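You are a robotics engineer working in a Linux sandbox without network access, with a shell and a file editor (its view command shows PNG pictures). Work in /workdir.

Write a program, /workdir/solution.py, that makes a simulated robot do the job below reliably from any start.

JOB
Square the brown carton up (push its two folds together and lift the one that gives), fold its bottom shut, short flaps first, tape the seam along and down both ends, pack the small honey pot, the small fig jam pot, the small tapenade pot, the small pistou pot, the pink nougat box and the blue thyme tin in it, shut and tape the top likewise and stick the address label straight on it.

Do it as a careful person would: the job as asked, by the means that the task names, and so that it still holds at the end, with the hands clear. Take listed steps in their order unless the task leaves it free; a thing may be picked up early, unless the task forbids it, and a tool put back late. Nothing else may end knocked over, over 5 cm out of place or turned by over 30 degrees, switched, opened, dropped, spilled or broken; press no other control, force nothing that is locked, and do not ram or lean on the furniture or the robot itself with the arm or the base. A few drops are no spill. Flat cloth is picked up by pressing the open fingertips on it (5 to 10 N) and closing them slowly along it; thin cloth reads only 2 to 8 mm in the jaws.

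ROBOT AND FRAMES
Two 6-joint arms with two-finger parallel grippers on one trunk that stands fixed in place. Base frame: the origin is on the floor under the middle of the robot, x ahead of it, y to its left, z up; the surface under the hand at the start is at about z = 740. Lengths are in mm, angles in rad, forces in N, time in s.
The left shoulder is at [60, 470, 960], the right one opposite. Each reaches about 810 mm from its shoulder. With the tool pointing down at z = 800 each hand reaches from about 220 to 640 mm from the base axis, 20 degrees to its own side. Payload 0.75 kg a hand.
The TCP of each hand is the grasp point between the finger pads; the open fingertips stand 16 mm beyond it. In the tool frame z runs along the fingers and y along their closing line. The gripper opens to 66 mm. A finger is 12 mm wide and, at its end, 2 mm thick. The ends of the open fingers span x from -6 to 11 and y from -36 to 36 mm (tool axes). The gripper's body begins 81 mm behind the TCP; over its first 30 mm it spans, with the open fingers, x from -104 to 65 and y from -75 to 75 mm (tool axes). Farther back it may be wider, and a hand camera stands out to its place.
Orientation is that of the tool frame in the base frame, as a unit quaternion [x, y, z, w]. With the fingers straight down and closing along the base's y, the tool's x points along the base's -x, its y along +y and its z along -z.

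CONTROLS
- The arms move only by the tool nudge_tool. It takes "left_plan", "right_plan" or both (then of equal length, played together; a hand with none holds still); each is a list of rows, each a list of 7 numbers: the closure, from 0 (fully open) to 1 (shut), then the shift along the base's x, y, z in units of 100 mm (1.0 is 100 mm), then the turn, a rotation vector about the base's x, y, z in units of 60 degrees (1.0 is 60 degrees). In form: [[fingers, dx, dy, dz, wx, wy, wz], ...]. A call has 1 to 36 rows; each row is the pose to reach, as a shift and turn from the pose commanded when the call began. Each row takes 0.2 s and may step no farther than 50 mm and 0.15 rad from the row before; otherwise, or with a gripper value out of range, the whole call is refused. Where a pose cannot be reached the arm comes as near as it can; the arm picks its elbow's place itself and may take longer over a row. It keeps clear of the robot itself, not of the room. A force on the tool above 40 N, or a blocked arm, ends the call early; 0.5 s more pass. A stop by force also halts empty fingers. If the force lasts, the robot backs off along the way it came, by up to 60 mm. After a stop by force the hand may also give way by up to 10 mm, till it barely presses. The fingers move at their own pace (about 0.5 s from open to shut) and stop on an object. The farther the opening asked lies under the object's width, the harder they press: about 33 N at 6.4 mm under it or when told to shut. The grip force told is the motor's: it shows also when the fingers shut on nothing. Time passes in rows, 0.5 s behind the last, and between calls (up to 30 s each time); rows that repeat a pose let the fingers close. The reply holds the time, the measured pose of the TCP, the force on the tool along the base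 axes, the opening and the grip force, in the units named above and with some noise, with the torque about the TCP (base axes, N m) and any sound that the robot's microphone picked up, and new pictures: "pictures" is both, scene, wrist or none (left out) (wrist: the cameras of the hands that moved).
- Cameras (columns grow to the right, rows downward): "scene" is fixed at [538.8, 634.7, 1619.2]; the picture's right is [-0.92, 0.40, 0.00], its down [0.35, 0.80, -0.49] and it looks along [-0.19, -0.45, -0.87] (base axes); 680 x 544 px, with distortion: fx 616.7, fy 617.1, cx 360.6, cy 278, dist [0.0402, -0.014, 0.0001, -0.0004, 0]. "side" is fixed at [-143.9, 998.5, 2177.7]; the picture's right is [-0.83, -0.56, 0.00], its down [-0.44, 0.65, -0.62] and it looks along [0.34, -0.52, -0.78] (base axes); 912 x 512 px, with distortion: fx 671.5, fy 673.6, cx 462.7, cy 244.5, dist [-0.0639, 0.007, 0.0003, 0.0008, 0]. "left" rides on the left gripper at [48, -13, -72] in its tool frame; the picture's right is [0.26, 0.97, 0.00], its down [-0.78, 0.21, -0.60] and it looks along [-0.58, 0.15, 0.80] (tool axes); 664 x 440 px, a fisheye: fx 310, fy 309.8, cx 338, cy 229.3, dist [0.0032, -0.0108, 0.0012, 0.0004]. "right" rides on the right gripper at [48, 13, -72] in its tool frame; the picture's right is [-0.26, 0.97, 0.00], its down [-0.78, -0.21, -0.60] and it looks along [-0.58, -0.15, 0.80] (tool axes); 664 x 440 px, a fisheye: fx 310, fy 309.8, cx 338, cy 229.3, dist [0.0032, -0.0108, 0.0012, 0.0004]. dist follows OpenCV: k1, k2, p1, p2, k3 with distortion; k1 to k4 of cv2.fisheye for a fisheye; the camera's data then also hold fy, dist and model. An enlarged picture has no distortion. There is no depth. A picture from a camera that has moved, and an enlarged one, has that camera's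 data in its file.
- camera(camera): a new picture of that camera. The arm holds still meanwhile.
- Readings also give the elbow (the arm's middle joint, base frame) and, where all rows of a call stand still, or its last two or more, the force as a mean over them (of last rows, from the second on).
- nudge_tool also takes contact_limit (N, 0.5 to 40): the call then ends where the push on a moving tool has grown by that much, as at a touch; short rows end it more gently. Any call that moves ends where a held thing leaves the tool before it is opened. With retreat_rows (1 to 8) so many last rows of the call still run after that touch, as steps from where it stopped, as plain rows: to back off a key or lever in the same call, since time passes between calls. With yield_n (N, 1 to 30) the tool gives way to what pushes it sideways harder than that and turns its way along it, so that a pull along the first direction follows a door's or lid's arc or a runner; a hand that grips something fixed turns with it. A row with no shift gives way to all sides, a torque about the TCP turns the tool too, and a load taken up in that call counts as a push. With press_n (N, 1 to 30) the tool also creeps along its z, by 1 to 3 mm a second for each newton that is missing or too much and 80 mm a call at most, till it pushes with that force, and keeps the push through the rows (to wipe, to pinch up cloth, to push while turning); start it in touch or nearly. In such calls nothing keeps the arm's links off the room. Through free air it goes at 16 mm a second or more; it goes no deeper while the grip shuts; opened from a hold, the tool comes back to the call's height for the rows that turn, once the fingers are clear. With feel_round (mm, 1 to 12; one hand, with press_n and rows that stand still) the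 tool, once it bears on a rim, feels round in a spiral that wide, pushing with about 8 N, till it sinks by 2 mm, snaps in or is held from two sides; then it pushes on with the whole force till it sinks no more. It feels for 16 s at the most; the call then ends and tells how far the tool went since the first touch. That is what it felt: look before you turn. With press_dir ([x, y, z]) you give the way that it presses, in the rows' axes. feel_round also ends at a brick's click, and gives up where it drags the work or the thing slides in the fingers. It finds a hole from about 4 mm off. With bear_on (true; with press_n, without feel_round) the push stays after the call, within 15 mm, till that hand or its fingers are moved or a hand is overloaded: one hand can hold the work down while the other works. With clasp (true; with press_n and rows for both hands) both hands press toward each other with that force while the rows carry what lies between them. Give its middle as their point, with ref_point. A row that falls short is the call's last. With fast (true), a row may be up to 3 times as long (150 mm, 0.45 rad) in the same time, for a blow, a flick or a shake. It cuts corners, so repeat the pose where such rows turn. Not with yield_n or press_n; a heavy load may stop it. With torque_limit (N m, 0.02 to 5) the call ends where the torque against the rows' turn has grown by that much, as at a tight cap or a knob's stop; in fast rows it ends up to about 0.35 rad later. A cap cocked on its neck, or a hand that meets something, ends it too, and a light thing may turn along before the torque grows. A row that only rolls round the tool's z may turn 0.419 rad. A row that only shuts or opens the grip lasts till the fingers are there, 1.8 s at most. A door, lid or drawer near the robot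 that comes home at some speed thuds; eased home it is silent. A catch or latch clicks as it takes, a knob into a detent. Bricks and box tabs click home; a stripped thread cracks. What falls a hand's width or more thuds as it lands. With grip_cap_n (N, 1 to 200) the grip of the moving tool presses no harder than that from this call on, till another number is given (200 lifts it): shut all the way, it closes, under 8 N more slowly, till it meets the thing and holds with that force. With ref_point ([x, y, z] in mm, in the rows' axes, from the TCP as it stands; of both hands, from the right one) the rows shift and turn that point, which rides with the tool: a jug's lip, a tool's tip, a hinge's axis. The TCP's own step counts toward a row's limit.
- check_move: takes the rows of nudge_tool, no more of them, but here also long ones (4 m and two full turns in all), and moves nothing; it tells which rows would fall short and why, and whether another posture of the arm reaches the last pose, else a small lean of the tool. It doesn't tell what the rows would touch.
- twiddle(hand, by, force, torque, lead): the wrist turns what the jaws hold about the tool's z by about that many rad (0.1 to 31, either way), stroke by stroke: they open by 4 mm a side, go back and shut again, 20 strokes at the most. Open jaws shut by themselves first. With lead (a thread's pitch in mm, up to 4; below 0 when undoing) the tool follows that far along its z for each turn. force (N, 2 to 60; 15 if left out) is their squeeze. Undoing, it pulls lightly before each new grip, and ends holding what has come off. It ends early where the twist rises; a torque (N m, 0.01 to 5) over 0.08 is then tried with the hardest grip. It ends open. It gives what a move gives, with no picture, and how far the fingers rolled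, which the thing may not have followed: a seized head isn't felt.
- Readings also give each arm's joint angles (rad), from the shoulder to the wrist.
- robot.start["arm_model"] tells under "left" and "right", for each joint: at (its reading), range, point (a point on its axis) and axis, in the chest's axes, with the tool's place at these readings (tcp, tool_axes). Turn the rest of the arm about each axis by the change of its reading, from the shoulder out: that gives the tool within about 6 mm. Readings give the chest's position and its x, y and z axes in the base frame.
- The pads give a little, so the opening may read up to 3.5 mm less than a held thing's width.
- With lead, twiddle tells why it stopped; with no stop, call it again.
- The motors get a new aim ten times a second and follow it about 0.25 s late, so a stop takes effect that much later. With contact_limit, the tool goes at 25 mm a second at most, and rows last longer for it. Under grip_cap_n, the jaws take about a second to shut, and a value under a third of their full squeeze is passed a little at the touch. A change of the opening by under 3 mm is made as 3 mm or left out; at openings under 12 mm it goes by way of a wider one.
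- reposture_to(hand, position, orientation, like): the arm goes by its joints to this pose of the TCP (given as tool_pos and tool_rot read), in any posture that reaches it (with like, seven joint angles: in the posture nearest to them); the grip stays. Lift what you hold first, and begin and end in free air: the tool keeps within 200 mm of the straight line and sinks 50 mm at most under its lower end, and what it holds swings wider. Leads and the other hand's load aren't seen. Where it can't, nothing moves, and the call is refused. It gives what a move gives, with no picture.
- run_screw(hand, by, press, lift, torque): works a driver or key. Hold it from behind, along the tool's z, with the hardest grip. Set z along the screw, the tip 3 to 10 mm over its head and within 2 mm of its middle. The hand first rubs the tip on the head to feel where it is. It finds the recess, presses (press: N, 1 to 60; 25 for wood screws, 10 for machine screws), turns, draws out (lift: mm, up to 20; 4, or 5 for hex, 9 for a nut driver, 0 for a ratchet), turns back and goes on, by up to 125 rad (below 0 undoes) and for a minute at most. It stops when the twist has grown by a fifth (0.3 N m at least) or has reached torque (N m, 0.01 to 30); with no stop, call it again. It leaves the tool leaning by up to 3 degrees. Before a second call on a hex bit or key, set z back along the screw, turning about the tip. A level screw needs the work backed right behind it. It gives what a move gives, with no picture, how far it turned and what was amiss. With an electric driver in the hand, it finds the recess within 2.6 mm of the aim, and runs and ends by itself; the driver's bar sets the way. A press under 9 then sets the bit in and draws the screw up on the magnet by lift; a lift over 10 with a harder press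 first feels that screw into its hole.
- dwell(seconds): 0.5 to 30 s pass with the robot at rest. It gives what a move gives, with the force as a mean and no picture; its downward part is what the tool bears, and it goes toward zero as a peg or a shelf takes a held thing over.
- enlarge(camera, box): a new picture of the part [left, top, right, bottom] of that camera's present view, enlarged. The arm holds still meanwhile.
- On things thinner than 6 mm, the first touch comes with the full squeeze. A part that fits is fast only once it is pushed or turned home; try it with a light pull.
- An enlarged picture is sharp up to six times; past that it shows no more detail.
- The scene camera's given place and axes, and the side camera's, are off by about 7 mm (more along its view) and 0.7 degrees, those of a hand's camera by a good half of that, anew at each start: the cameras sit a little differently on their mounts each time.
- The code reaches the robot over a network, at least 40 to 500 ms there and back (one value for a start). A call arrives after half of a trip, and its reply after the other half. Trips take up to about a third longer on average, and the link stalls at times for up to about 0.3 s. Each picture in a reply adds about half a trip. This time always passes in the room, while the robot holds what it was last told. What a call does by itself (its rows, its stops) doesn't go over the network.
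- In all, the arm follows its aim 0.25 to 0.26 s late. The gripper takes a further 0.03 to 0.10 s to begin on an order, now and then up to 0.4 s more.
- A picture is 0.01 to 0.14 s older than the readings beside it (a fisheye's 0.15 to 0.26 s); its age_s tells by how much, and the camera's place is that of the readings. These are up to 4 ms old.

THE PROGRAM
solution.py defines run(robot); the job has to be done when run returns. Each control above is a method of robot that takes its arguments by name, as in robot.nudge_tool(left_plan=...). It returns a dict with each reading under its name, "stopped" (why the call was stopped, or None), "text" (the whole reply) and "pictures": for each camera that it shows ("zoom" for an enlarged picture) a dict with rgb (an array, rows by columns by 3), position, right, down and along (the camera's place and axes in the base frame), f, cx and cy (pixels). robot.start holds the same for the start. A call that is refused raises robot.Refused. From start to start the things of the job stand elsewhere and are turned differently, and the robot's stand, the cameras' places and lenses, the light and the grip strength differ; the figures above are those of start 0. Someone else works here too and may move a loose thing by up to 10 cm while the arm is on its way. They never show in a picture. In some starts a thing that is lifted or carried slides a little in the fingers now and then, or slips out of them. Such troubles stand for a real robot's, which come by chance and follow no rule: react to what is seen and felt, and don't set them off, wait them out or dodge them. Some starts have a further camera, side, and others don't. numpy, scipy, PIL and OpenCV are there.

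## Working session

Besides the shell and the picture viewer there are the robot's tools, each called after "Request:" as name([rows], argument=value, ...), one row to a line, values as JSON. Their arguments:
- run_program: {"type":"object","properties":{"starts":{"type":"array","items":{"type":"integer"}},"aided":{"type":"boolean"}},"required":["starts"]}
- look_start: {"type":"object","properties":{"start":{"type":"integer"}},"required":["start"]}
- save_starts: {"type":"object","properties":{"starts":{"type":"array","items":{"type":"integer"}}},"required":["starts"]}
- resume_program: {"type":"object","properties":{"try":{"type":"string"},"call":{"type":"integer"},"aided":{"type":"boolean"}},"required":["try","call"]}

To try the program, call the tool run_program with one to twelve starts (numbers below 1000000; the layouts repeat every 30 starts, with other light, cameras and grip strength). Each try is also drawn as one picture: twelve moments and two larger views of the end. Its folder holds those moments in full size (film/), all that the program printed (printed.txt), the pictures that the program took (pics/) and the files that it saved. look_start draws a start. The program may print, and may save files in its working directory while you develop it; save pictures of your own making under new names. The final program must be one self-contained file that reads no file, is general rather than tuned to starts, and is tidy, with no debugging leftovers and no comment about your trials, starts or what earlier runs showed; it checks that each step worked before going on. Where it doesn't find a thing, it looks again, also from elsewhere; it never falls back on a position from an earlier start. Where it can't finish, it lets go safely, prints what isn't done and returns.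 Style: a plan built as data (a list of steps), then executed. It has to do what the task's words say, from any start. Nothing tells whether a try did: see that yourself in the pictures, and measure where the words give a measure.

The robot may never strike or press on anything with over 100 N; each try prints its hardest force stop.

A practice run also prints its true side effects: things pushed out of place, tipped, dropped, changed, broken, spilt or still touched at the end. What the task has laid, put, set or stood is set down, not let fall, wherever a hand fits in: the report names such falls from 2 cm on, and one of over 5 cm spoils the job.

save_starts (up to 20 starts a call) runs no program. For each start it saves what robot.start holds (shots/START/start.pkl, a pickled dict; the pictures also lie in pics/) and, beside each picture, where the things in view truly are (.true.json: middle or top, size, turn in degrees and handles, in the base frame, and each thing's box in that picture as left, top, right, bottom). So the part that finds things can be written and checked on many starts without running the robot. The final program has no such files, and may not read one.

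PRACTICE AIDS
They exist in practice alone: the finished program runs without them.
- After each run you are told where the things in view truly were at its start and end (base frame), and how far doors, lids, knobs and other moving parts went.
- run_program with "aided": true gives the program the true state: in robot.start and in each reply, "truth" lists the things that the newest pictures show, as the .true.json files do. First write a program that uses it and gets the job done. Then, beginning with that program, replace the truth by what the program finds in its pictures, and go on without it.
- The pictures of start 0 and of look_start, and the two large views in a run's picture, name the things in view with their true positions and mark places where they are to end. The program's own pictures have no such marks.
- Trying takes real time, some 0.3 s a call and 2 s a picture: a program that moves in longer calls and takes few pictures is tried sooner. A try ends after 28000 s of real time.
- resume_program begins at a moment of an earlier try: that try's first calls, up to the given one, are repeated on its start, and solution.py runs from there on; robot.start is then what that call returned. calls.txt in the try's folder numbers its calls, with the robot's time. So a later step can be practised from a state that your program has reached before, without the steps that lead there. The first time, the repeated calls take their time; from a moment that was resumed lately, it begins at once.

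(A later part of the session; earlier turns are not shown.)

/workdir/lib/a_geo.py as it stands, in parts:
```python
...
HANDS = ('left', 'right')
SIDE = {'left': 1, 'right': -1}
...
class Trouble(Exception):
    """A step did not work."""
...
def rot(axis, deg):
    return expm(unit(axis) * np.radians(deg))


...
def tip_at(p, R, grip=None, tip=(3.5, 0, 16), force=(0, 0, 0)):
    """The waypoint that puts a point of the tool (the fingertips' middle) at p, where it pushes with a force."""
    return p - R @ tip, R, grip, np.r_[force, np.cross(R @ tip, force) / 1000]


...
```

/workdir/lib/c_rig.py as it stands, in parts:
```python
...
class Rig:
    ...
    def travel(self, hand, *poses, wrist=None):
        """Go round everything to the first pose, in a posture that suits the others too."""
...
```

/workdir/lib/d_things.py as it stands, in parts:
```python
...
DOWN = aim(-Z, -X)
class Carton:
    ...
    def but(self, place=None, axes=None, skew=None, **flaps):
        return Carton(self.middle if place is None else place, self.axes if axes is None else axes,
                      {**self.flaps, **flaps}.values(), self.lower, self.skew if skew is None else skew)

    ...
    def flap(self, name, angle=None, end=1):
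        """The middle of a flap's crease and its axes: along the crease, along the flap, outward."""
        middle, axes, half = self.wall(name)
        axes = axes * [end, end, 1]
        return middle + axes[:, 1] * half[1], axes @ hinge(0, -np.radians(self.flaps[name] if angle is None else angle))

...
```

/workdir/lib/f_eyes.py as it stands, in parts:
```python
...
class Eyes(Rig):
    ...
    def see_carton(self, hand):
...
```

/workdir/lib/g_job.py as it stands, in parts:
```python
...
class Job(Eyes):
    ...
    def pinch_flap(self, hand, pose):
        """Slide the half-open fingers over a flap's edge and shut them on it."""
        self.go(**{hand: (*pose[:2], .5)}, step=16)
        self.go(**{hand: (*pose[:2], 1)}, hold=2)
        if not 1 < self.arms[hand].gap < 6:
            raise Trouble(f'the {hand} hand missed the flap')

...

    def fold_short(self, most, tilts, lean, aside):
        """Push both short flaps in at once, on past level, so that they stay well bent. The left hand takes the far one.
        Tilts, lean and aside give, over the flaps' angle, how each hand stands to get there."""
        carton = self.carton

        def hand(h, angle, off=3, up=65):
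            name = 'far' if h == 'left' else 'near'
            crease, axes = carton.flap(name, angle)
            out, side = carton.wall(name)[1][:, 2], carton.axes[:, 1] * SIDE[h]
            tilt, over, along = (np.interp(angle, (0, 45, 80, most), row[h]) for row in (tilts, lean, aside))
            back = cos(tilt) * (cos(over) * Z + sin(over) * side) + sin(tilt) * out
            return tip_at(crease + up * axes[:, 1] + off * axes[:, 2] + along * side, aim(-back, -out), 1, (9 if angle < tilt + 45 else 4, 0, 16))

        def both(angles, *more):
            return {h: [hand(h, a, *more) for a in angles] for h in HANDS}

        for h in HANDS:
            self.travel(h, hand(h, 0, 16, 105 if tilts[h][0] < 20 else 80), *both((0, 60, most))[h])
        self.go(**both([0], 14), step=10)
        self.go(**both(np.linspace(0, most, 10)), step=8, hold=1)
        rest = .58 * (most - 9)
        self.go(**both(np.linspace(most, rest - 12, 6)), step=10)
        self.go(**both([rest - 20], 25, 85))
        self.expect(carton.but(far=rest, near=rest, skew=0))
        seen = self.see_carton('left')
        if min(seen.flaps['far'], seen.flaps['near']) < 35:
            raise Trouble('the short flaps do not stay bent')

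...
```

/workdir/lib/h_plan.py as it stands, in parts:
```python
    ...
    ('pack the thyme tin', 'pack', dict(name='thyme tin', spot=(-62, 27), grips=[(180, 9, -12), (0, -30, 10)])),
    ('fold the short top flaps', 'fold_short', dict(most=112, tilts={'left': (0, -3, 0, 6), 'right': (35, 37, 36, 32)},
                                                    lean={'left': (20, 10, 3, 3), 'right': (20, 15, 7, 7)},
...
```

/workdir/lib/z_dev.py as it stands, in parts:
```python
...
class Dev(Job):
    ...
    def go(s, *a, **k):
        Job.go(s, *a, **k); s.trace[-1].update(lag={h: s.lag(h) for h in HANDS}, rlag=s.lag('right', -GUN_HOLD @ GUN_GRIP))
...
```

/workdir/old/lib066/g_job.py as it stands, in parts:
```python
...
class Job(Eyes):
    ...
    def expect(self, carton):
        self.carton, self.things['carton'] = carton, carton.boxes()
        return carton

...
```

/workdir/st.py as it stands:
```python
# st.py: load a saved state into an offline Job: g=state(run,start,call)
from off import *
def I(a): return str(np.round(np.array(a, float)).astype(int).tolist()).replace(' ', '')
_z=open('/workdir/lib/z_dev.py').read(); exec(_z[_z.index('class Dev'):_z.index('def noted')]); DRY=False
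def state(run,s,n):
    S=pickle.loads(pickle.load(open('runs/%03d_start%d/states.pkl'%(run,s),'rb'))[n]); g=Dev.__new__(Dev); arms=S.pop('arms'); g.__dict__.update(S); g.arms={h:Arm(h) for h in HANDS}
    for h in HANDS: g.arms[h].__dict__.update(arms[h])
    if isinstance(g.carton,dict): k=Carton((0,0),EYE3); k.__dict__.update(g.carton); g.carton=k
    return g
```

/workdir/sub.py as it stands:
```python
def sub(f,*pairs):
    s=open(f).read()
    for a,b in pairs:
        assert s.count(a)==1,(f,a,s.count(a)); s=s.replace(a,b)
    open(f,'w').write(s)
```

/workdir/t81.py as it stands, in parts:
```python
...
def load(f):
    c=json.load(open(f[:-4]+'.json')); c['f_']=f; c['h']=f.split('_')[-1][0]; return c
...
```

```bash
cd /workdir && export OMP_NUM_THREADS=1 && cat > t95.py <<'EOF'
# t95.py RUN starts : believed long-flap angles at steps 13..15
from st import *
run=int(sys.argv[1])
for s in map(int,sys.argv[2].split(',')):
  S=pickle.load(open(f'runs/{run:03d}_start{s}/states.pkl','rb')); o=[]
  for n in S:
    d=pickle.loads(S[n]); c=d['carton']
    if c and d['step'] in (13,14,15,22,23) or n!=int(n):
        o.append(f"{d['step']}: "+' '.join('%.1f'%c['flaps'][k] for k in ('left','right')))
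  print(s,' | '.join(o))
EOF
python3 t95.py 92 5029,5031,5032,5033,5034,5035,5036,5037,5038,5039; python3 t95.py 85 3,13,14,15,26,27,29,85,69; cat lib/d_things.py
```

```text
5029 13: 1.9 -0.2 | 14: 1.3 -1.0 | 15: 2.8 -2.6 | 22: 0.8 -0.9 | 23: 0.7 -0.1
5031 13: 2.0 1.1 | 14: 0.6 1.2 | 15: 1.7 -0.7 | 22: -0.8 0.5 | 23: -0.5 1.2
5032 13: 2.0 0.8 | 14: 0.9 0.1 | 15: 1.7 -1.8 | 22: -0.4 -0.0 | 23: -0.1 0.2
5033 13: 1.8 0.1 | 14: 1.0 1.2 | 15: 2.1 -0.8 | 22: 0.7 -0.3 | 23: 0.8 0.6
5034 13: 4.5 1.4 | 14: 3.5 -0.4 | 15: 5.4 -2.0 | 21: 3.4 0.7
5035 13: 1.9 1.3 | 14: 0.5 0.5 | 15: 1.7 -2.6 | 22: -0.2 -0.3 | 23: -0.5 0.4
5036 13: 0.1 -0.0 | 14: 1.7 1.2 | 15: 1.9 -0.8 | 22: -0.1 -0.1 | 23: -0.1 1.3
5037 13: 2.3 -0.2 | 14: 1.2 1.7 | 15: 1.0 -0.8 | 22: -0.0 -0.7 | 23: 0.1 1.3
5038 13: 2.4 0.7 | 14: 0.6 -0.8 | 15: 1.8 -2.4 | 22: -0.1 -0.8 | 23: -0.0 0.6
5039 13: 1.6 0.7 | 14: -0.1 0.1 | 15: 1.6 -0.5 | 22: -0.2 0.4 | 23: -0.2 1.0
3 13: -0.1 0.5 | 14: 0.5 0.7 | 15: 1.7 -1.1 | 22: -0.4 0.1 | 23: -0.5 0.7
13 13: 1.8 0.2 | 14: -0.3 0.1 | 15: 2.3 -2.4 | 22: -0.8 0.3 | 23: -0.8 0.7
14 13: 1.3 0.4 | 14: 0.2 0.8 | 15: 0.9 -1.0 | 22: 0.3 -0.6 | 23: 0.4 0.4
15 13: 1.4 -2.0 | 14: 0.1 -0.5 | 15: -0.1 -2.3 | 22: 0.2 -1.1 | 23: 0.3 1.0
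26 13: 1.8 0.9 | 14: -0.3 1.4 | 15: 1.3 -0.8 | 22: -0.5 0.6 | 23: 0.0 1.3
27 13: 1.4 0.0 | 14: 0.3 1.1 | 15: 1.7 -0.8 | 22: 0.3 0.2 | 23: 0.2 1.0
29 13: 2.4 1.4 | 14: 0.3 1.3 | 15: 1.9 -0.4 | 22: -0.6 0.2 | 23: -0.2 0.6
85 13: 2.2 -1.0 | 14: -1.5 -0.3 | 15: -0.8 -2.0 | 22: 0.1 -0.7 | 23: 0.3 1.4
69 13: 4.2 0.8 | 14: 0.4 1.1 | 15: -0.5 -1.6 | 22: -0.0 -0.4 | 23: -0.4 1.3

# ---------------------------------------------------------------- the things

LONG, WIDE, FLAP, CARD = 105.0, 95.0, 96.0, 3.5  # half the inner length and width, flap length, thickness of the card
RIM, SHORT_RIM = 45.5, 42.0  # creases of the long and the short flaps, from the walls' middle
FLAPS = ('far', 'near', 'left', 'right')
LYING = rot(Y, -90) @ rot(Z, 90)  # on its left wall, with its bottom toward the robot
DOWN = aim(-Z, -X)


class Carton:
    """The carton at rest on the table. Its x runs along the seam and its z to the end that is worked on, whose flaps
    are bent in by the angles upper; those of the other end are open or shut. Skew is its angle out of square."""

    def __init__(self, place, axes, upper=(0, 0, 0, 0), lower=0, skew=0):
        self.axes, self.flaps, self.lower, self.skew = axes, dict(zip(FLAPS, upper)), lower, skew
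        self.middle = np.zeros(3)
        self.middle = vec(*place[:2], TABLE - min(c[2] - abs(A[2]) @ half for c, A, half in self.boxes()))

    def but(self, place=None, axes=None, skew=None, **flaps):
        return Carton(self.middle if place is None else place, self.axes if axes is None else axes,
                      {**self.flaps, **flaps}.values(), self.lower, self.skew if skew is None else skew)

    def at(self, *p):
        return self.middle + self.axes @ vec(*p)

    def wall(self, name):
        """A wall's middle, its axes (level, upward, outward) and its half sizes."""
        lean, s = vec(sin(self.skew), cos(self.skew), 0), 1 if name in ('far', 'left') else -1
        middle, out, half = (LONG * X, vec(lean[1], -lean[0], 0), (WIDE, SHORT_RIM)) if name in FLAPS[:2] else (WIDE * lean, Y, (LONG, RIM))
        axes = np.array([vec(-out[1], out[0], 0) * s, Z, out * s]).T
        return self.at(*s * (middle + out * CARD / 2)), self.axes @ axes, vec(*half, CARD / 2)

    def flap(self, name, angle=None, end=1):
        """The middle of a flap's crease and its axes: along the crease, along the flap, outward."""
        middle, axes, half = self.wall(name)
        axes = axes * [end, end, 1]
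        return middle + axes[:, 1] * half[1], axes @ hinge(0, -np.radians(self.flaps[name] if angle is None else angle))

    def boxes(self):
        parts = [self.wall(name) for name in FLAPS]
        for name, (_, _, half) in zip(FLAPS, parts[:4]):
            for crease, axes in (self.flap(name), self.flap(name, self.lower, -1)):
                parts.append((crease + axes[:, 1] * FLAP / 2, axes, vec(half[0] - 3, FLAP / 2, CARD / 2)))
        return parts


def frame(place, z=TABLE):
    """Origin and axes of a level thing at a place (x, y, heading)."""
    return vec(place[0], place[1], z), rot(Z, place[2])


def flat_boxes(place):
    """The flat carton; its place is that of the wall that lies on the table between y = -105 and 105."""
    return [box((-142, -295, 0), (142, 105, 14), *frame(place))]


# The label's place is its middle, with its free end toward -x.
LABEL_TOP, LABEL_HALF = TABLE + 75, (55, 46)


def feeder_boxes(place):
    return [box((-31, -60, -75), (87, 60, 0), *frame(place, LABEL_TOP)), box((-55, -46, -2), (55, 46, 0), *frame(place, LABEL_TOP))]


# The gun's frame: origin in the roller's middle, x from the handle to the roller, y to the blade's side, z up as it lies.
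GUN_LEVEL, GUN_HOLD, ROLLER = TABLE + 29, vec(-198, 33.5, -5), 12
GUN_GRIP = aim(-cos(20) * Z - sin(20) * X, -X)
GUN_BOXES = [box((-162, 3, -25), (-52, 113, 29)), box((-295, 21, -16), (-167, 46, 16)), box((-178, 10, -29), (-60, 66, -26)),
             box((-60, -8, -29), (12, 27, 25))]
RING = np.array([[cos(a), sin(a), 0] for a in range(0, 360, 10)])
GUN_RIM = np.vstack([RING * 55 + vec(-107, 58, z) for z in (-25, 25)] + [RING * 12 + z * Z for z in (-27, 25)]
                    + [[(-178, 74, -29), (-178, 18, -29), (-10, -4, -29), (-12, 25.5, 25), (-12, 25.5, -27)]]
                    + [[(-295, y, z) for y in (21, 46) for z in (-16, 16)]])


def gun_boxes(place):
    origin, axes = frame(place, GUN_LEVEL)
    return [(origin + axes @ middle, axes, half) for middle, _, half in GUN_BOXES]


POT = vec(49, 49, 42)
GOODS = {'honey pot': POT, 'fig jam pot': POT, 'tapenade pot': POT, 'pistou pot': POT,
         'nougat box': vec(70, 40, 28), 'thyme tin': vec(62, 45, 34)}
BOARD = TABLE + 8


def good_box(name, place, foot=BOARD):
    half = GOODS[name] * (.45 if GOODS[name] is POT else .5)
    return box((-half[0], -half[1], 0), (half[0], half[1], GOODS[name][2]), *frame(place, foot))
```

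```bash
cd /workdir && cat lib/e_view.py
```

```text
# ---------------------------------------------------------------- the carton in a picture

def card_edges(carton):
    """Points on the rims of both faces of every piece of card: the piece's number, and place, along and outward in its own axes."""
    pieces, parts = [], []
    for k, (_, _, (x, y, z)) in enumerate(carton.boxes()):
        for face in (-z, z):
            parts.append(rectangle(x, y, face, 11))
            parts[-1][2, :, 2] = np.sign(face)
            pieces += [k] * parts[-1].shape[1]
    return np.array(pieces), np.concatenate(parts, 1)


def placed(boxes, pieces, edges):
    """Such edges in the base frame."""
    middles, axes = (np.array([b[k] for b in boxes])[pieces] for k in (0, 1))
    out = np.einsum('nij,knj->kni', axes, edges)
    out[0] += middles
    return out


def outline(view, boxes, pieces, edges):
    """Which of the edges show as a piece's contour, the ways outward from them, and which of them have no card behind them."""
    eye, (points, along, corner) = view.camera[0], placed(boxes, pieces, edges)
    out = unit(np.cross(points - eye, along))
    out *= np.sign((out * corner).sum(1))[:, None]
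    own = placed(boxes, pieces, edges[[0, 2]] * [[[1, 1, 1]], [[0, 0, 1]]])[1]
    contour = ((out * own).sum(1) > 0) & ((out * (corner - own)).sum(1) > 0)
    behind = np.min([cast(eye, unit(points + d * out - eye), boxes) for d in (1, 5)], 0) - norm(points - eye)
    seen = contour & (behind > 25)
    return seen, np.stack([points, along, out])[:, seen], np.isinf(behind[seen])


def card_colour(view, boxes):
    """A likeness for card in this picture's light, taken from where the boxes are expected."""
    uv = view.project(np.vstack([box_skin((middle, axes, .8 * half)) for middle, axes, half in boxes]))
    rgb = sample(view.rgb, uv)
    hue, saturation, _ = hsv(np.vstack([rgb[brown(rgb) * sample(view.free, uv) > .9], [190, 150, 100]]))
    (reddest, usual), palest = np.percentile(hue, (20, 50)), np.percentile(saturation, 20)

    def like(rgb):
        hue, saturation, value = hsv(rgb)
        return ramp(hue - reddest, -6, -2.5) * ramp(hue - usual, 26, 14) * ramp(saturation / palest, .5, .75) * ramp(value, 15, 30)

    return like


def fit_carton(view, carton, like, reaches):
    """Move the carton and its open flaps until its contours lie on those in the picture. Gives it and the share that does."""
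    pieces, edges = card_edges(carton)
    loose, shares = [name for name in FLAPS if carton.flaps[name] != 90], []
    slack = 4 if carton.lower == 0 and carton.axes[2, 2] < .5 else 1

    def make(x):
        return carton.but(carton.middle[:2] + x[:2], rot(Z, x[2]) @ carton.axes, x[3], **dict(zip(loose, x[4:])))

    def measure(x, reach):
        seen, shown, outer = outline(view, make(x).boxes(), pieces, edges)
        shares.append(Match(view, shown[:, outer], like, reach).share)
        use = outer | (reach < 9)
        match, use = Match(view, shown[:, use], like, reach), np.flatnonzero(seen)[use]
        return lambda x: match.misfit(placed(make(x).boxes(), pieces[use], edges[:1, use])[0])

    x = vec(0, 0, 0, carton.skew, *[carton.flaps[name] for name in loose])
    x = refine(x, vec(20, 20, 8, slack, *[2] * len(loose)), measure, reaches, x * [1, 1, 1, slack > 1, *[1] * len(loose)])
    return make(x), shares[-1]


def flap_angle(view, carton, like, name):
    """A flap's angle: the given one, unless its contour is missing there and clear at another."""
    pieces, edges = card_edges(carton)
    own = (pieces == 4 + 2 * FLAPS.index(name)) & (edges[0, :, 1] > -FLAP / 2)

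    def fit(angle):
        match = Match(view, outline(view, carton.but(**{name: angle}).boxes(), pieces[own], edges[:, own])[1], like, 3)
        return match.hits / max(match.count, 8), angle

    share, angle = fit(carton.flaps[name])
    if angle == 90 or share > .25:
        return angle
    return max([(.6, angle)] + [fit(a) for a in np.arange(-20, 85, 1.5)])[1]


def match_carton(view, carton):
    """Such a fit after a search for the carton's place and its flaps' angles."""
    reaches, like = (22, 16, 11, 8, 6, 4, 3, 3), card_colour(view, carton.boxes())
    best, share = fit_carton(view, carton, like, reaches)
    if share < .74:
        _, edges, outer = outline(view, carton.boxes(), *card_edges(carton))
        edges = edges[:, outer]
        edges[0, :, :2] -= carton.middle[:2]
        place = search(view, edges, like, vec(*carton.middle[:2], 0), (110, 110, 24), 14)
        other, other_share = fit_carton(view, carton.but(place, rot(Z, place[2]) @ carton.axes), like, reaches)
        best = other if other_share > share + .1 else best
    return fit_carton(view, best.but(**{name: flap_angle(view, best, like, name) for name in FLAPS}), like, reaches[3:])


def place_carton(view, expected, guesses):
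    """The carton as the picture shows it: as expected, unless another guess fits clearly better. None if it is not seen clearly."""
    best, share = match_carton(view, expected)
    for guess in guesses:
        other, other_share = match_carton(view, guess)
        if other_share > share + .08:
            best, share = other, other_share
    return best if share > .74 else None


# ---------------------------------------------------------------- the flat carton and the tape gun in a picture

def fit_edges(view, edges, like, place, span, width):
    """A thing's place near the given one, from its edges as a function of the place; None if too few of them are found."""
    def measure(x, reach):
        own = edges(x)
        matches.append(Match(view, moved(own, x), like, reach))
        return lambda x: matches[-1].misfit(moved(own, x)[0])

    matches = []
    found = refine(search(view, edges(place), like, place, span, width), vec(15, 15, 8), measure, (16, 12, 8, 6, 4, 3, 3))
    return found if matches[-1].share > .62 and matches[-1].count > 25 else None


def place_flat(view, place):
    return fit_edges(view, lambda _: FLAT_EDGES, card_colour(view, flat_boxes(place)), place, (110, 110, 30), 14)


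def contour(eye, corners):
    """The edge points of a convex body's outline as seen from an eye."""
    middle = corners.mean(0)
    seen = (corners - eye) @ aim(middle - eye, X + Y)
    hull = corners[cv2.convexHull(np.float32(1000 * seen[:, :2] / seen[:, 2:]), returnPoints=False)[:, 0]]
    parts = []
    for a, b in zip(hull, np.roll(hull, -1, 0)):
        count = round(norm(b - a) / 5)
        for p in a + np.outer((np.arange(count) + .5) / max(count, 1), b - a):
            out = unit(np.cross(p - eye, b - a))
            parts.append([p, unit(b - a), out * np.sign(out @ (p - middle))])
    return np.stack(parts, 1)


def red(rgb):
    hue, saturation, value = hsv(rgb)
    return ramp(abs(hue + 2), 22, 14) * ramp(saturation, .08, .2) * ramp(value, 25, 45)


GUN_RED = [np.array([(x, 33 + y * a, GUN_LEVEL + z * b) for x in (-292, -165.7) for y, z in ((11, 12), (8.6, 17.9), (2.8, 20.3))
                     for a in (-1, 1) for b in (-1, 1)]), RING * 37.8 + vec(-105.7, 60, GUN_LEVEL + 26.8)]


def place_gun(view, place, span):
    """The gun's place, from its red handle and hub."""
    def edges(place):
        origin, axes = frame(place, 0)
        return np.concatenate([contour((view.camera[0] - origin) @ axes, part) for part in GUN_RED], 1)

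    return fit_edges(view, edges, red, place, span, 7)


# ---------------------------------------------------------------- the goods, by the labels on their tops, and the address label

def colours(rgb):
    """Red against green, yellow against blue and, counting less, brightness; a change of light only shifts these."""
    return np.log(rgb + 12) @ np.float32([[1, .5, .2], [-1, .5, .2], [0, -1, .2]])


def label_fits(view, place, level, span, half, ground, contrast, pixel, step):
    """Search a level plane for a white rectangle on a ground whose colour differs from it by this contrast.
    Gives the best separate fits as (correlation, place)."""
    size = norm(vec(*half)) + 18
    r, n = int(size / pixel), int(span[0] / pixel)
    x, y = np.meshgrid(*[np.arange(-n - r, n + r + 1) * pixel] * 2)
    uv = view.project(np.stack([x + place[0], y + place[1], 0 * x + level], -1))
    blur = pixel * view.focus[0] / norm(view.camera[0] - vec(*place[:2], level)) / 3
    rgb = cv2.morphologyEx(sample(cv2.GaussianBlur(view.rgb, (0, 0), blur), uv), cv2.MORPH_CLOSE, np.ones((int(2.3 / pixel + .5) * 2 + 1,) * 2))
    free, image = sample(view.free, uv), colours(rgb)
    layers = [free * layer for layer in (1, image @ np.float32(unit(contrast)), (image ** 2).sum(-1), *np.moveaxis(image, -1, 0))]
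    x, y = (a[n:n + 2 * r + 1, n:n + 2 * r + 1] for a in (x, y))
    turns, scores = place[2] + np.arange(-span[2], span[2] + .1, step), []
    for turn in turns:
        u, v = x * cos(turn) + y * sin(turn), y * cos(turn) - x * sin(turn)
        label = np.float32(ramp(np.maximum(abs(u) - half[0], abs(v) - half[1]), pixel, -pixel))
        mask = np.maximum(label, np.float32(ramp(ground(u, v), 0, -2 * pixel)))
        area, total, squares, *sums = (cv2.matchTemplate(layer, mask, cv2.TM_CCORR) + 1e-3 for layer in layers)
        inner, inner_total = (cv2.matchTemplate(layer, label, cv2.TM_CCORR) for layer in layers[:2])
        spread = np.maximum(squares - sum(s * s for s in sums) / area, 0) + mask.sum() * .02 ** 2
        scores.append((total * inner / area - inner_total) * np.sqrt(abs(area) / mask.sum() / spread / np.maximum(inner - inner ** 2 / area, 1)))
    best, turn = np.max(scores, 0), turns[np.argmax(scores, 0)]
    peaks = np.argwhere(best == cv2.dilate(best, np.ones((r, r))))
    return sorted(((best[j, i], (place[0] + (i - n) * pixel, place[1] + (j - n) * pixel, turn[j, i])) for j, i in peaks), reverse=True)


def find_labels(view, place, level, span, half, ground, contrast, count):
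    """The likeliest places of such a label, searched coarsely and then finely."""
    pixel = np.sqrt(norm(vec(*half))) / 2.4
    return [label_fits(view, rough, level, (2 * pixel, 2 * pixel, 9), half, ground, contrast, pixel / 3.5, 1.5)[0]
            for _, rough in label_fits(view, place, level, span, half, ground, contrast, pixel, 9)[:count]]


LID_CONTRAST = {'honey pot': (9, 138, -29), 'fig jam pot': (49, -32, -38), 'tapenade pot': (7, 3, -73), 'pistou pot': (-49, 25, -40),
                'nougat box': (18, 4, -6), 'thyme tin': (-31, -47, -13)}
LID_LABEL = {'nougat box': (14, 18), 'thyme tin': (12.5, 20)}


def place_good(view, name, place, span, foot):
    """The place of one of the goods that stands at this height; a pot has no heading."""
    size, half, contrast = GOODS[name], LID_LABEL.get(name, (18.5, 10.5)), LID_CONTRAST[name]
    x, y = size[:2] / 2
    rim, edge = np.stack([RING * 23.7, RING]) if size is POT else rectangle(x, y, 0, 5)[[0, 2]], rectangle(*half, 0, 3)[[0, 2]]
    edge = edge[:, edge[1, :, int(size is POT)] != 0]

    def top(u, v):
        return np.hypot(u, v) - 23 if size is POT else np.maximum(abs(u) - x, abs(v) - y) + 1

    def judge(score, found):
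        """The correlation, marked down unless a rim lies all round, the label is white, and the top's colour begins at its edges."""
        origin, axes = frame(found, foot + size[2])
        uv = [view.project(origin + (points + d * out) @ axes.T) for points, out in (rim, edge) for d in (-3.3, 3.3)]
        inside, outside, label, ground = (colours(sample(view.rgb, p)) for p in uv)
        tint, agreement = np.median(label, 0), unit(ground - label + 1e-6) @ unit(contrast)
        return score * (ramp(np.percentile(norm(inside - outside), 25), .04, .12) * ramp(np.percentile(agreement, 20), .5, .94)
                        * ramp(abs(tint[0] - .07), .33, .21) * ramp(abs(tint[1] - .2), .45, .3) * ramp(sample(view.free, uv[0]).mean(), .5, .8))

    fits = find_labels(view, vec(*place[:2], 0), foot + size[2], (span, span, 90), half, top, contrast, 2 + span // 50)
    score, found = max((judge(*fit), fit[1]) for fit in fits)
    return vec(*found) * [1, 1, size is not POT] if score > (.38 if span > 50 else .3) else None


def place_label(view, place, span, level=LABEL_TOP):
    """The address label's place at a level: where a rectangle of its size is whiter inside than outside all along its rim."""
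    rim = rectangle(*LABEL_HALF, level, 7)
    white = np.log(cv2.morphologyEx(view.rgb[..., 2], cv2.MORPH_CLOSE, np.ones((5, 5))) + 12)
    white[view.free < .5] = np.nan

    def steps(turn, shifts, width):
        points, _, out = rim @ rot(Z, turn).T
        inside, outside = (sample(white, view.project(points + s * width * out + shifts)) for s in (-1, 1))
        return np.nan_to_num(inside - outside)

    for width, enough in ((6, .08), (2.5, .15), (1.2, .3)):
        shifts, turns = places(place, span, [.7 * width] * 3)
        scores = np.array([np.tanh(steps(turn, shifts, width) / enough).mean(1) for turn in turns])
        k, n = np.unravel_index(scores.argmax(), scores.shape)
        place, span = vec(*shifts[n, 0, :2], turns[k]), [1.3 * width] * 3
    return place if (steps(turns[k], shifts[n], 3.5) > .06).mean() > .77 else None


# ---------------------------------------------------------------- the tape

def roller_aside(view, carton, x, z, expected):
    """How far the gun's roller, z above the carton, lies beside the seam, by its black rim; as expected if that is not seen."""
    arc = np.array([(-12.3 * cos(a), -25, RIM + 2 + ROLLER + z + 12.3 * sin(a)) for a in range(-32, 65, 8)])
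    grid = np.stack(np.meshgrid(x + np.arange(-14, 14.1, .7), np.arange(-45, 40, .7), 0), -1).reshape(-1, 1, 3)
    light = np.log(view.rgb[..., 0] + 12)
    inner, rim, outer = (sample(light, view.project(carton.middle + (grid + arc + y * Y) @ carton.axes.T)) for y in (3.5, 0, -4))
    score = np.clip(np.minimum(inner, outer) - rim, -.2, .8).mean(1)
    return grid[score.argmax(), 0, 1] if score.max() > .25 else expected


def top_aside(view, carton):
    """How far the carton's top lies to the left of its expected place, by its right edge; 0 if that is not seen."""
    edge, shifts = np.array([vec(x, -WIDE - CARD / 2, RIM + 2) for x in range(-60, 81, 10)]), np.arange(-36, 37)
    uv = view.project(carton.middle + (edge + shifts[:, None, None] * Y) @ carton.axes.T)
    card = card_colour(view, carton.boxes())(sample(view.rgb, uv)).mean(1)
    steps = card[8:] - card[:-8]
    return np.average(shifts[4:-4], weights=np.maximum(steps - .8 * steps.max(), 0)) if steps.max() > .5 else 0


def is_taped(view, carton, part):
    """True if both edges of a strip of tape are seen all along the seam, or well down the near or the far wall; else None."""
    if part == 'seam':
        line, facing = [vec(x, 0, RIM + 2) for x in range(-80, 81, 10)], Z
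    else:
        facing = X if part == 'far' else -X
        line = [(LONG + CARD) * facing + (RIM - z) * Z for z in range(8, 37, 4)]
    if unit(view.camera[0] - carton.at(*line[0])) @ carton.axes @ facing < .12:
        return None
    uv = view.project(carton.middle + (np.array(line)[:, None] + np.outer(np.arange(-47, 48), Y)) @ carton.axes.T)
    image, free = cv2.blur(colours(sample(view.rgb, uv))[..., :2], (5, 1)), sample(view.free, uv)
    step = (image[:, 8:] - image[:, :-8]) * (free[:, 8:] * free[:, :-8])[..., None]
    edges = np.sqrt(np.maximum(-(step[:, :-48] * step[:, 48:]).sum(-1), 0))
    strip = cv2.dilate(edges, np.ones((1, 9)))[:, np.minimum(edges, .15).sum(0).argmax()]
    return True if (strip < .045).sum() <= (part == 'seam') else None
```

```bash
cd /workdir && export OMP_NUM_THREADS=1 && grep -n "def tip_at" -A8 lib/*.py && python3 - <<'EOF'
from sub import sub
sub('lib/g_job.py',("""    def fold_short(self, most""","""    def spread(self):
        \"\"\"Bend both long flaps a little outward, as the short ones catch on a long one that leans in.\"\"\"
        carton = self.carton

        def pinch(h, angle, back=0, grip=1, force=0):
            crease, axes = carton.flap(h, angle)
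            return tip_at(crease + (70 + back) * axes[:, 1], carton.axes @ rot(X, angle * SIDE[h]) @ DOWN, grip, force=force * axes[:, 2])

        for h in HANDS:
            self.travel(h, pinch(h, 0, 60, .5), pinch(h, 0), pinch(h, -16))
            self.pinch_flap(h, pinch(h, carton.flaps[h]))
        self.go(**{h: pinch(h, -16, force=2) for h in HANDS}, step=6, hold=2)
        self.go(**{h: [pinch(h, -3), pinch(h, -3, 0, .5)] for h in HANDS}, step=6, hold=2)
        self.go(**{h: pinch(h, -3, 60, .5) for h in HANDS})
        self.expect(carton.but(left=-3, right=-3))
        if max(self.see_carton('left').flaps[h] for h in HANDS) > 1.5:
            raise Trouble('a long flap still leans in')

    def fold_short(self, most"""))
sub('lib/h_plan.py',("""    ('fold the short top flaps'""","""    ('spread the long top flaps', 'spread', {}),
    ('fold the short top flaps'"""))
EOF
cat mk3.sh; ./mk3.sh 99; time python3 dry3.py 0,4,9,24 2>&1 | cut -c1-900
```

```text
lib/a_geo.py:76:def tip_at(p, R, grip=None, tip=(3.5, 0, 16), force=(0, 0, 0)):
lib/a_geo.py-77-    """The waypoint that puts a point of the tool (the fingertips' middle) at p, where it pushes with a force."""
lib/a_geo.py-78-    return p - R @ tip, R, grip, np.r_[force, np.cross(R @ tip, force) / 1000]
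lib/a_geo.py-79-
lib/a_geo.py-80-
lib/a_geo.py-81-def box(lo, hi, origin=np.zeros(3), R=EYE3):
lib/a_geo.py-82-    """A box as (middle, axes, half sizes), from two corners in the frame (origin, R)."""
lib/a_geo.py-83-    lo, hi = vec(*lo), vec(*hi)
lib/a_geo.py-84-    return origin + R @ (lo + hi) / 2, R, abs(hi - lo) / 2
#!/bin/bash
# mk3.sh LAST [run call start] : dev build into solution.py (extra overrides from exp/over.py)
cd /workdir; cat lib/[a-y]_*.py lib/z_dev.py > solution.py
python3 - "$1" "$2" "$3" "$4" >> solution.py <<'P'
import sys,pickle,glob
print('DRY=False; LAST=%s'%sys.argv[1])
if not sys.argv[2]: print('STATE=None')
else:
    d=glob.glob('runs/%03d_start%s'%(int(sys.argv[2]),sys.argv[4]))[0]
    print('STATE=pickle.loads(%r)'%pickle.load(open(d+'/states.pkl','rb'))[int(sys.argv[3])])
P
[ -f exp/over.py ] && cat exp/over.py >> solution.py
true
Traceback (most recent call last):
  File "/workdir/dry3.py", line 50, in <module>
    S=[int(a) for a in sys.argv[1:]] or range(30); W={}
       ~~~^^^
ValueError: invalid literal for int() with base 10: '0,4,9,24'
real	0m0.032s
user	0m0.033s
sys	0m0.000s
```

```bash
cd /workdir && export OMP_NUM_THREADS=1 && time python3 dry3.py 0 4 9 24 2>&1 | cut -c1-700
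```

```text
sim 728 s, cpu 21 s
0 TROUBLE 21 396
0 Could not spread the long top flaps: the left hand missed the flap.
0 Could not spread the long top flaps: the left hand missed the flap.
0 Could not spread the long top flaps: the left hand missed the flap.
0 Could not spread the long top flaps: the left hand missed the flap.
0 Could not spread the long top flaps: the left hand missed the flap.
4 TROUBLE 21 397
4 Could not spread the long top flaps: the left hand missed the flap.
4 Could not spread the long top flaps: the left hand missed the flap.
4 Could not spread the long top flaps: the left hand missed the flap.
4 Could not spread the long top flaps: the left hand missed the flap.
4 Could not spread the long top flaps: the left hand missed the flap.
9 TROUBLE 21 397
9 Could not spread the long top flaps: the left hand missed the flap.
9 Could not spread the long top flaps: the left hand missed the flap.
9 Could not spread the long top flaps: the left hand missed the flap.
9 Could not spread the long top flaps: the left hand missed the flap.
9 Could not spread the long top flaps: the left hand missed the flap.
24 TROUBLE 21 398
24 Could not spread the long top flaps: the left hand missed the flap.
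24 Could not spread the long top flaps: the left hand missed the flap.
24 Could not spread the long top flaps: the left hand missed the flap.
24 Could not spread the long top flaps: the left hand missed the flap.
24 Could not spread the long top flaps: the left hand missed the flap.
3 l honey pot 1 24:7 #34 
8 r feeder 1 24:-1 #130 
9 r card 4 0:-1 4:-1 9:-1 24:-1 #136 
13 l honey pot 1 24:6 #206 
15 l tapenade pot 1 4:6 #230 
19 l board 4 0:2 4:2 9:2 24:2 #311 
20 l board 4 0:8 4:8 9:8 24:8 #332 
real	0m44.089s
user	1m26.415s
sys	0m0.416s
```

```bash
cd /workdir && cat dry3.py
```

```text
# dry run of solution.py on a kinematic mock: dry3.py starts... ; summary of near misses
import os,sys,pickle,io,contextlib,glob,json,time
from multiprocessing import Pool
src=open('/workdir/solution.py').read(); os.makedirs('/tmp/dry',exist_ok=True); os.chdir('/tmp/dry')
def one(SN):
    s0=pickle.load(open(f'/workdir/shots/{SN%30}/start.pkl','rb')); LAY={t['name']:t for f in glob.glob(f'/workdir/shots/{SN%30}/pics/*.true.json') for t in json.load(open(f))['things']}
    G={'SN':SN}; exec(compile(src,'/workdir/solution.py','exec'),G); G['DRY']=True; globals().update({k:v for k,v in G.items() if not k.startswith('__')})
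    class Mock:
        Refused=ValueError
        def __init__(m):
            m.start=dict(s0); S=STATE or {}; m.start['truth']=list((S.get('known') or LAY).values()); m.t=0; m.a={h:Arm(h) for h in HANDS}
            if S: m.c={h:S['arms'][h]['command'] for h in HANDS}; near={h:S['arms'][h]['q'] for h in HANDS}
            else: m.c={h:(V(*s0[h+'_tool_pos']),Rotation.from_quat(s0[h+'_tool_rot']).as_matrix()) for h in HANDS}; near={h:V(0,0,0,0,1,0) for h in HANDS}
            m.q={h:m.a[h].read_joints(*m.c[h],near[h]) for h in HANDS}; m.g={h:66 for h in HANDS}; m.start.update(m.r()); m.dev=None
        def r(m,**k):
            o={'stopped':None,'text':'','clock':m.t,'truth':m.start['truth'],'pictures':{**s0['pictures'],'zoom':s0['pictures']['scene']}}
            d=getattr(m,'dev',None)
            for h in HANDS:
                q=2*m.q[h]-(d.arms[h].lead(m.q[h],d.arms[h].push) if d else m.a[h].lead(m.q[h])); p,R=m.a[h].read_pose(q); gap=m.g[h]
                if d and gap<1:
                    _,me,ar=PLAN[d.step]
                    if me=='pack': gap=GOODS[ar['name']][1]-2
                    if me in ("swing","fold_long"): gap=2.3
                    if h=='right' and me in('take_gun','tape','put_gun'): gap=22
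                o.update({h+'_tool_pos':p,h+'_tool_rot':Rotation.from_matrix(R).as_quat(),h+'_joint angles':np.insert(q,2,0),h+'_ft_force':[0,0,0],h+'_ft_torque':[0,0,0],h+'_finger_gap':gap,h+'_grasp_force':28})
            return o
        def nudge_tool(m,**k):
            m.dev=sys._getframe(1).f_locals['self']
            for h in HANDS:
                if h+'_plan' in k:
                    p,R=m.c[h]
                    for w in k[h+'_plan']:
                        c=(p+100*V(*w[1:4]),expm(np.radians(60)*V(*w[4:]))@R)
                        if norm(c[0]-m.c[h][0])>50 or norm(logm(c[1]@m.c[h][1].T))>.15: print('DRY REFUSED row too long',h,c[0])
                        m.c[h]=c; m.q[h]=m.a[h].read_joints(*m.c[h],m.q[h]); m.g[h]=66*(1-w[0])
            m.t+=.9+.2*len(k.get('left_plan') or k['right_plan']); return m.r()
        def reposture_to(m,hand,position,orientation,like):
            m.dev=sys._getframe(1).f_locals['self']
            m.c[hand]=(V(*position),Rotation.from_quat(orientation).as_matrix()); m.q[hand]=m.a[hand].read_joints(*m.c[hand],np.delete(like,2)); m.t+=2.5; return m.r()
        def __getattr__(m,n):
            if n=='dev': raise AttributeError
            return lambda **k:m.r()
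    b=io.StringIO(); t=time.time()
    try:
        with contextlib.redirect_stdout(b): M=Mock(); run(M)
    except Exception:
        import traceback; b.write('DRY '+traceback.format_exc()[-700:].replace('\n','\nDRY '))
    return SN,[l[4:200] for l in b.getvalue().split('\n') if l.startswith('DRY')]+[l[l.index('Could'):][:150] for l in b.getvalue().split('\n') if 'Could' in l],G['NEAR'],M.t,time.time()-t
if __name__=='__main__':
    S=[int(a) for a in sys.argv[1:]] or range(30); W={}
    with Pool(2) as p: R=p.map(one,S,1)
    pickle.dump(R,open('/tmp/dry/out.pkl','wb'))
    print('sim %.0f s, cpu %.0f s'%(R[0][3],R[0][4]))
    for s,lines,near,_,_ in R:
        for l in lines: print(s,l)
        for step,h,name,d,n,more in near: w=W.setdefault((step,h,name),{}); w[s]=min(w.get(s,(99,)),(d,n,more))
    for k in sorted(W):
        w=sorted(W[k].items(),key=lambda x:x[1]); print(*k,len(w),' '.join(f'{s}:{d[0]}' for s,d in w[:5]),'#%d'%w[0][1][1],w[0][1][2])
```

```bash
cd /workdir && export OMP_NUM_THREADS=1 && sed -i 's/if me in ("swing","fold_long")/if me in ("swing","fold_long","spread")/' dry3.py && python3 dry3.py 0 24 2>&1 | cut -c1-300; ./mk3.sh 99 92 456 5034
```

```text
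sim 969 s, cpu 25 s
3 l honey pot 1 24:7 #34 
8 r feeder 1 24:-1 #130 
9 r card 2 0:-1 24:-1 #136 
13 l honey pot 1 24:6 #206 
19 l board 2 0:2 24:2 #311 
20 l board 2 0:8 24:8 #332 
21 r LIMIT 2 0:-12 24:-12 #350 [[53,50,28,0,101,53],[53,48,41,0,91,53]]
22 l LIMIT 2 0:0 24:0 #367 [[33,47,41,17,81,32],[33,47,48,17,75,30]]
22 r LIMIT 2 0:-4 24:-4 #364 [[52,44,37,2,96,52],[52,44,37,2,96,52]]
25 r feeder 1 24:-1 #430 
26 r card 2 0:-6 24:-6 #438 
28 r feeder 2 0:-1 24:-1 #489 
```

Request:
resume_program(try="092_start5034", call=456, aided=true)

```text
start 5034: the program ran to its end; ended at 872 s after 61 calls; force stops 0; side effects: none; picture: runs/093_start5034/film.png
truly, at the start (base frame, mm): brown carton middle [403.0, 68.0, 742.0], turned -86.0 degrees; small honey pot middle [315.0, 296.0, 769.0], turned 104.0 degrees; brown carton inside top [364.0, 65.0, 838.0], turned -86.0 degrees; small fig jam pot middle [294.0, 381.0, 769.0], turned 104.0 degrees; small tapenade pot middle [395.0, 315.0, 769.0], turned 104.0 degrees; small pistou pot middle [374.0, 401.0, 769.0], turned 104.0 degrees; pink nougat box middle [474.0, 335.0, 762.0], turned 104.0 degrees; blue thyme tin middle [454.0, 420.0, 765.0], turned 104.0 degrees; address label middle [451.0, -292.0, 815.0], turned -103.0 degrees; brown carton left bottom flap middle [313.0, 72.0, 749.0], turned to 0.0 degrees (shut 90.0, open 0.0); brown carton front bottom flap middle [309.0, 61.0, 742.0], turned to 0.0 degrees (shut 90.0, open 0.0); brown carton left wall middle [402.0, 78.0, 749.0], turned to 2.0 degrees (shut 90.0, open 0.0); brown carton back bottom flap middle [323.0, -128.0, 752.0], turned to 0.0 degrees (shut 90.0, open 0.0); brown carton back wall middle [417.0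, -121.0, 752.0], turned to 178.0 degrees (shut 90.0, open 0.0); brown carton left top flap middle [492.0, 85.0, 749.0], turned to 0.0 degrees (shut 90.0, open 0.0); preserves board middle [384.0, 358.0, 744.0], turned 104.0 degrees
truly, at the end (base frame, mm): brown carton middle [400.0, 169.0, 787.0], turned 0.0 degrees; small honey pot middle [474.0, 34.0, 768.0], turned 24.0 degrees; brown carton inside top [399.0, 72.0, 748.0], turned 0.0 degrees; small fig jam pot middle [467.0, 101.0, 768.0], turned 66.0 degrees; small tapenade pot middle [410.0, 34.0, 768.0], turned 18.0 degrees; small pistou pot middle [410.0, 110.0, 768.0], turned 105.0 degrees; pink nougat box middle [336.0, 39.0, 761.0], turned -100.0 degrees; blue thyme tin middle [342.0, 101.0, 764.0], turned 89.0 degrees; address label middle [451.0, -292.0, 815.0], turned -103.0 degrees; brown carton front top flap middle [400.0, 167.0, 881.0], turned to 2.9 degrees (shut 90.0, open 0.0); preserves board middle [384.0, 358.0, 744.0], turned 104.0 degrees; label feeder middle [478.0, -298.0, 777.0], turned -103.0 degrees; red tape gun middle [433.0, -446.0, 769.0], turned 0.0 degrees; brown carton left top flap middle [295.0, 73.0, 877.0], turned to 0.0 degrees (shut 90.0, open 0.0); brown carton right top flap middle [507.0, 72.0, 877.0], turned to 1.2 degrees (shut 90.0, open 0.0); brown carton front bottom flap middle [399.0, 121.0, 742.0], turned to 90.1 degrees (shut 90.0, open 0.0)
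truly, parts that move: brown carton left bottom flap turns from 90 (shut) to 0 (open) degrees: 0 at the start, 0 to 124.3 on the way, 89.9 at the end; brown carton front bottom flap turns from 90 (shut) to 0 (open) degrees: 0 at the start, -0.8 to 90.4 on the way, 90.1 at the end; brown carton left wall turns from 90 (shut) to 0 (open) degrees: 2 at the start, 2 to 135 on the way, 88.5 at the end; brown carton back bottom flap turns from 90 (shut) to 0 (open) degrees: 0 at the start, 0 to 90.3 on the way, 90.1 at the end; brown carton back wall turns from 90 (shut) to 0 (open) degrees: 178 at the start, 45 to 178 on the way, 91.5 at the end; brown carton left top flap turns from 90 (shut) to 0 (open) degrees: 0 at the start, 0 to 0.1 on the way, 0 at the end; brown carton back top flap turns from 90 (shut) to 0 (open) degrees: 0 at the start, -1 to 0.8 on the way, 0.7 at the end; brown carton right top flap turns from 90 (shut) to 0 (open) degrees: -0 at the start, -0 to 1.2 on the way, 1.2 at the end
21#456 Could not spread the long top flaps: the right hand cannot reach [408. -22. 985.].
Could not spread the long top flaps: the right hand cannot reach [408. -22. 985.].
Could not spread the long top flaps: the right hand cannot reach [408. -22. 985.].
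Could not spread the long top flaps: the right hand cannot reach [408. -22. 985.].
Could not spread the long top flaps: the right hand cannot reach [408. -22. 985.].
GAVE UP 21 509
```

```bash
cd /workdir && export OMP_NUM_THREADS=1 && python3 - <<'EOF'
import re
s=open('lib/g_job.py').read()
a=s.index('    def spread(self):'); b=s.index('    def fold_short(')
s=s[:a]+'''    def spread(self):
        """Bend the left flap a little outward: the carton has stood on it, and the short flaps catch on it if it leans in."""
        carton = self.carton

        def pinch(angle, back=0, grip=1, force=0):
            crease, axes = carton.flap('left', angle)
            return tip_at(crease + (66 + back) * axes[:, 1], carton.axes @ rot(X, angle) @ DOWN, grip, force=force * axes[:, 2])

        self.travel('left', pinch(0, 60, .5), pinch(0), pinch(-16))
        self.pinch_flap('left', pinch(carton.flaps['left']))
        self.go(left=pinch(-16, force=1), step=6, hold=2)
        self.go(left=[pinch(-3), pinch(-3, 0, .5)], step=6, hold=2)
        self.go(left=pinch(-3, 60, .5))
        self.expect(carton.but(left=-3))
        if self.see_carton('left').flaps['left'] > 1.5:
            raise Trouble('the left flap still leans in')

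'''+s[b:]
open('lib/g_job.py','w').write(s)
from sub import sub
sub('lib/h_plan.py',("spread the long top flaps","bend the left top flap out of the way"))
EOF
./mk3.sh 99; python3 dry3.py 0 24 2>&1 | cut -c1-300; ./mk3.sh 99 92 456 5034
```

```text
sim 960 s, cpu 29 s
3 l honey pot 1 24:7 #34 
8 r feeder 1 24:-1 #130 
9 r card 2 0:-1 24:-1 #136 
13 l honey pot 1 24:6 #206 
19 l board 2 0:2 24:2 #311 
20 l board 2 0:8 24:8 #332 
22 l LIMIT 2 0:0 24:0 #360 [[33,47,41,17,81,32],[33,47,48,17,75,30]]
25 r feeder 1 24:-1 #423 
26 r card 2 0:-6 24:-6 #431 
28 r feeder 2 0:-1 24:-1 #482 
```

Request:
resume_program(try="092_start5034", call=456, aided=true)

```text
start 5034: the program ran to its end; ended at 1103 s after 164 calls; force stops 0; side effects: none; picture: runs/094_start5034/film.png
truly, at the start (base frame, mm): brown carton middle [403.0, 68.0, 742.0], turned -86.0 degrees; small honey pot middle [315.0, 296.0, 769.0], turned 104.0 degrees; brown carton inside top [364.0, 65.0, 838.0], turned -86.0 degrees; small fig jam pot middle [294.0, 381.0, 769.0], turned 104.0 degrees; small tapenade pot middle [395.0, 315.0, 769.0], turned 104.0 degrees; small pistou pot middle [374.0, 401.0, 769.0], turned 104.0 degrees; pink nougat box middle [474.0, 335.0, 762.0], turned 104.0 degrees; blue thyme tin middle [454.0, 420.0, 765.0], turned 104.0 degrees; address label middle [451.0, -292.0, 815.0], turned -103.0 degrees; brown carton left bottom flap middle [313.0, 72.0, 749.0], turned to 0.0 degrees (shut 90.0, open 0.0); brown carton front bottom flap middle [309.0, 61.0, 742.0], turned to 0.0 degrees (shut 90.0, open 0.0); brown carton left wall middle [402.0, 78.0, 749.0], turned to 2.0 degrees (shut 90.0, open 0.0); brown carton back bottom flap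 middle [323.0, -128.0, 752.0], turned to 0.0 degrees (shut 90.0, open 0.0); brown carton back wall middle [417.0, -121.0, 752.0], turned to 178.0 degrees (shut 90.0, open 0.0); brown carton left top flap middle [492.0, 85.0, 749.0], turned to 0.0 degrees (shut 90.0, open 0.0); preserves board middle [384.0, 358.0, 744.0], turned 104.0 degrees
truly, at the end (base frame, mm): brown carton middle [404.0, 60.0, 787.0], turned -1.0 degrees; small honey pot middle [478.0, -76.0, 768.0], turned 24.0 degrees; small fig jam pot middle [472.0, -8.0, 768.0], turned 65.0 degrees; small tapenade pot middle [414.0, -75.0, 768.0], turned 18.0 degrees; small pistou pot middle [414.0, 1.0, 768.0], turned 105.0 degrees; blue thyme tin middle [346.0, -8.0, 764.0], turned 89.0 degrees; address label middle [408.0, -1.0, 835.0], turned -91.0 degrees; preserves board middle [384.0, 358.0, 744.0], turned 104.0 degrees; label feeder middle [478.0, -298.0, 777.0], turned -103.0 degrees; red tape gun middle [432.0, -447.0, 769.0], turned 0.0 degrees; brown carton back wall middle [407.0, -134.0, 787.0], turned to 91.5 degrees (shut 90.0, open 0.0); brown carton back top flap middle [407.0, -86.0, 833.0], turned to 90.2 degrees (shut 90.0, open 0.0); brown carton left top flap middle [347.0, -35.0, 829.0], turned to 90.0 degrees (shut 90.0, open 0.0); brown carton front top flap middle [404.0, 12.0, 833.0], turned to 90.2 degrees (shut 90.0, open 0.0); brown carton right top flap middle [464.0, -39.0, 829.0], turned to 90.0 degrees (shut 90.0, open 0.0); brown carton left wall middle [299.0, -36.0, 787.0], turned to 88.5 degrees (shut 90.0, open 0.0)
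truly, parts that move: brown carton left bottom flap turns from 90 (shut) to 0 (open) degrees: 0 at the start, 0 to 89.8 on the way, 89.8 at the end; brown carton front bottom flap turns from 90 (shut) to 0 (open) degrees: 0 at the start, 0 to 90.1 on the way, 90 at the end; brown carton left wall turns from 90 (shut) to 0 (open) degrees: 2 at the start, 2 to 88.5 on the way, 88.5 at the end; brown carton back bottom flap turns from 90 (shut) to 0 (open) degrees: 0 at the start, 0 to 0 on the way, 0 at the end; brown carton back wall turns from 90 (shut) to 0 (open) degrees: 178 at the start, 91.5 to 178 on the way, 91.5 at the end; brown carton left top flap turns from 90 (shut) to 0 (open) degrees: 0 at the start, 0 to 106.9 on the way, 90 at the end; brown carton front top flap turns from 90 (shut) to 0 (open) degrees: 4.5 at the start, -13.9 to 90.3 on the way, 90.2 at the end; brown carton right top flap turns from 90 (shut) to 0 (open) degrees: 1.2 at the start, 1.2 to 108.3 on the way, 90 at the end
21#456 22#467 23#480 24#491 25#522 26#535 roller2[87,5,11] roller9[87,10,1] sway-2/1 sway-1/1 27#576 28#585 label [-2,2,1] label [2,-3,0] 29#616 [end] #620 1103s
```

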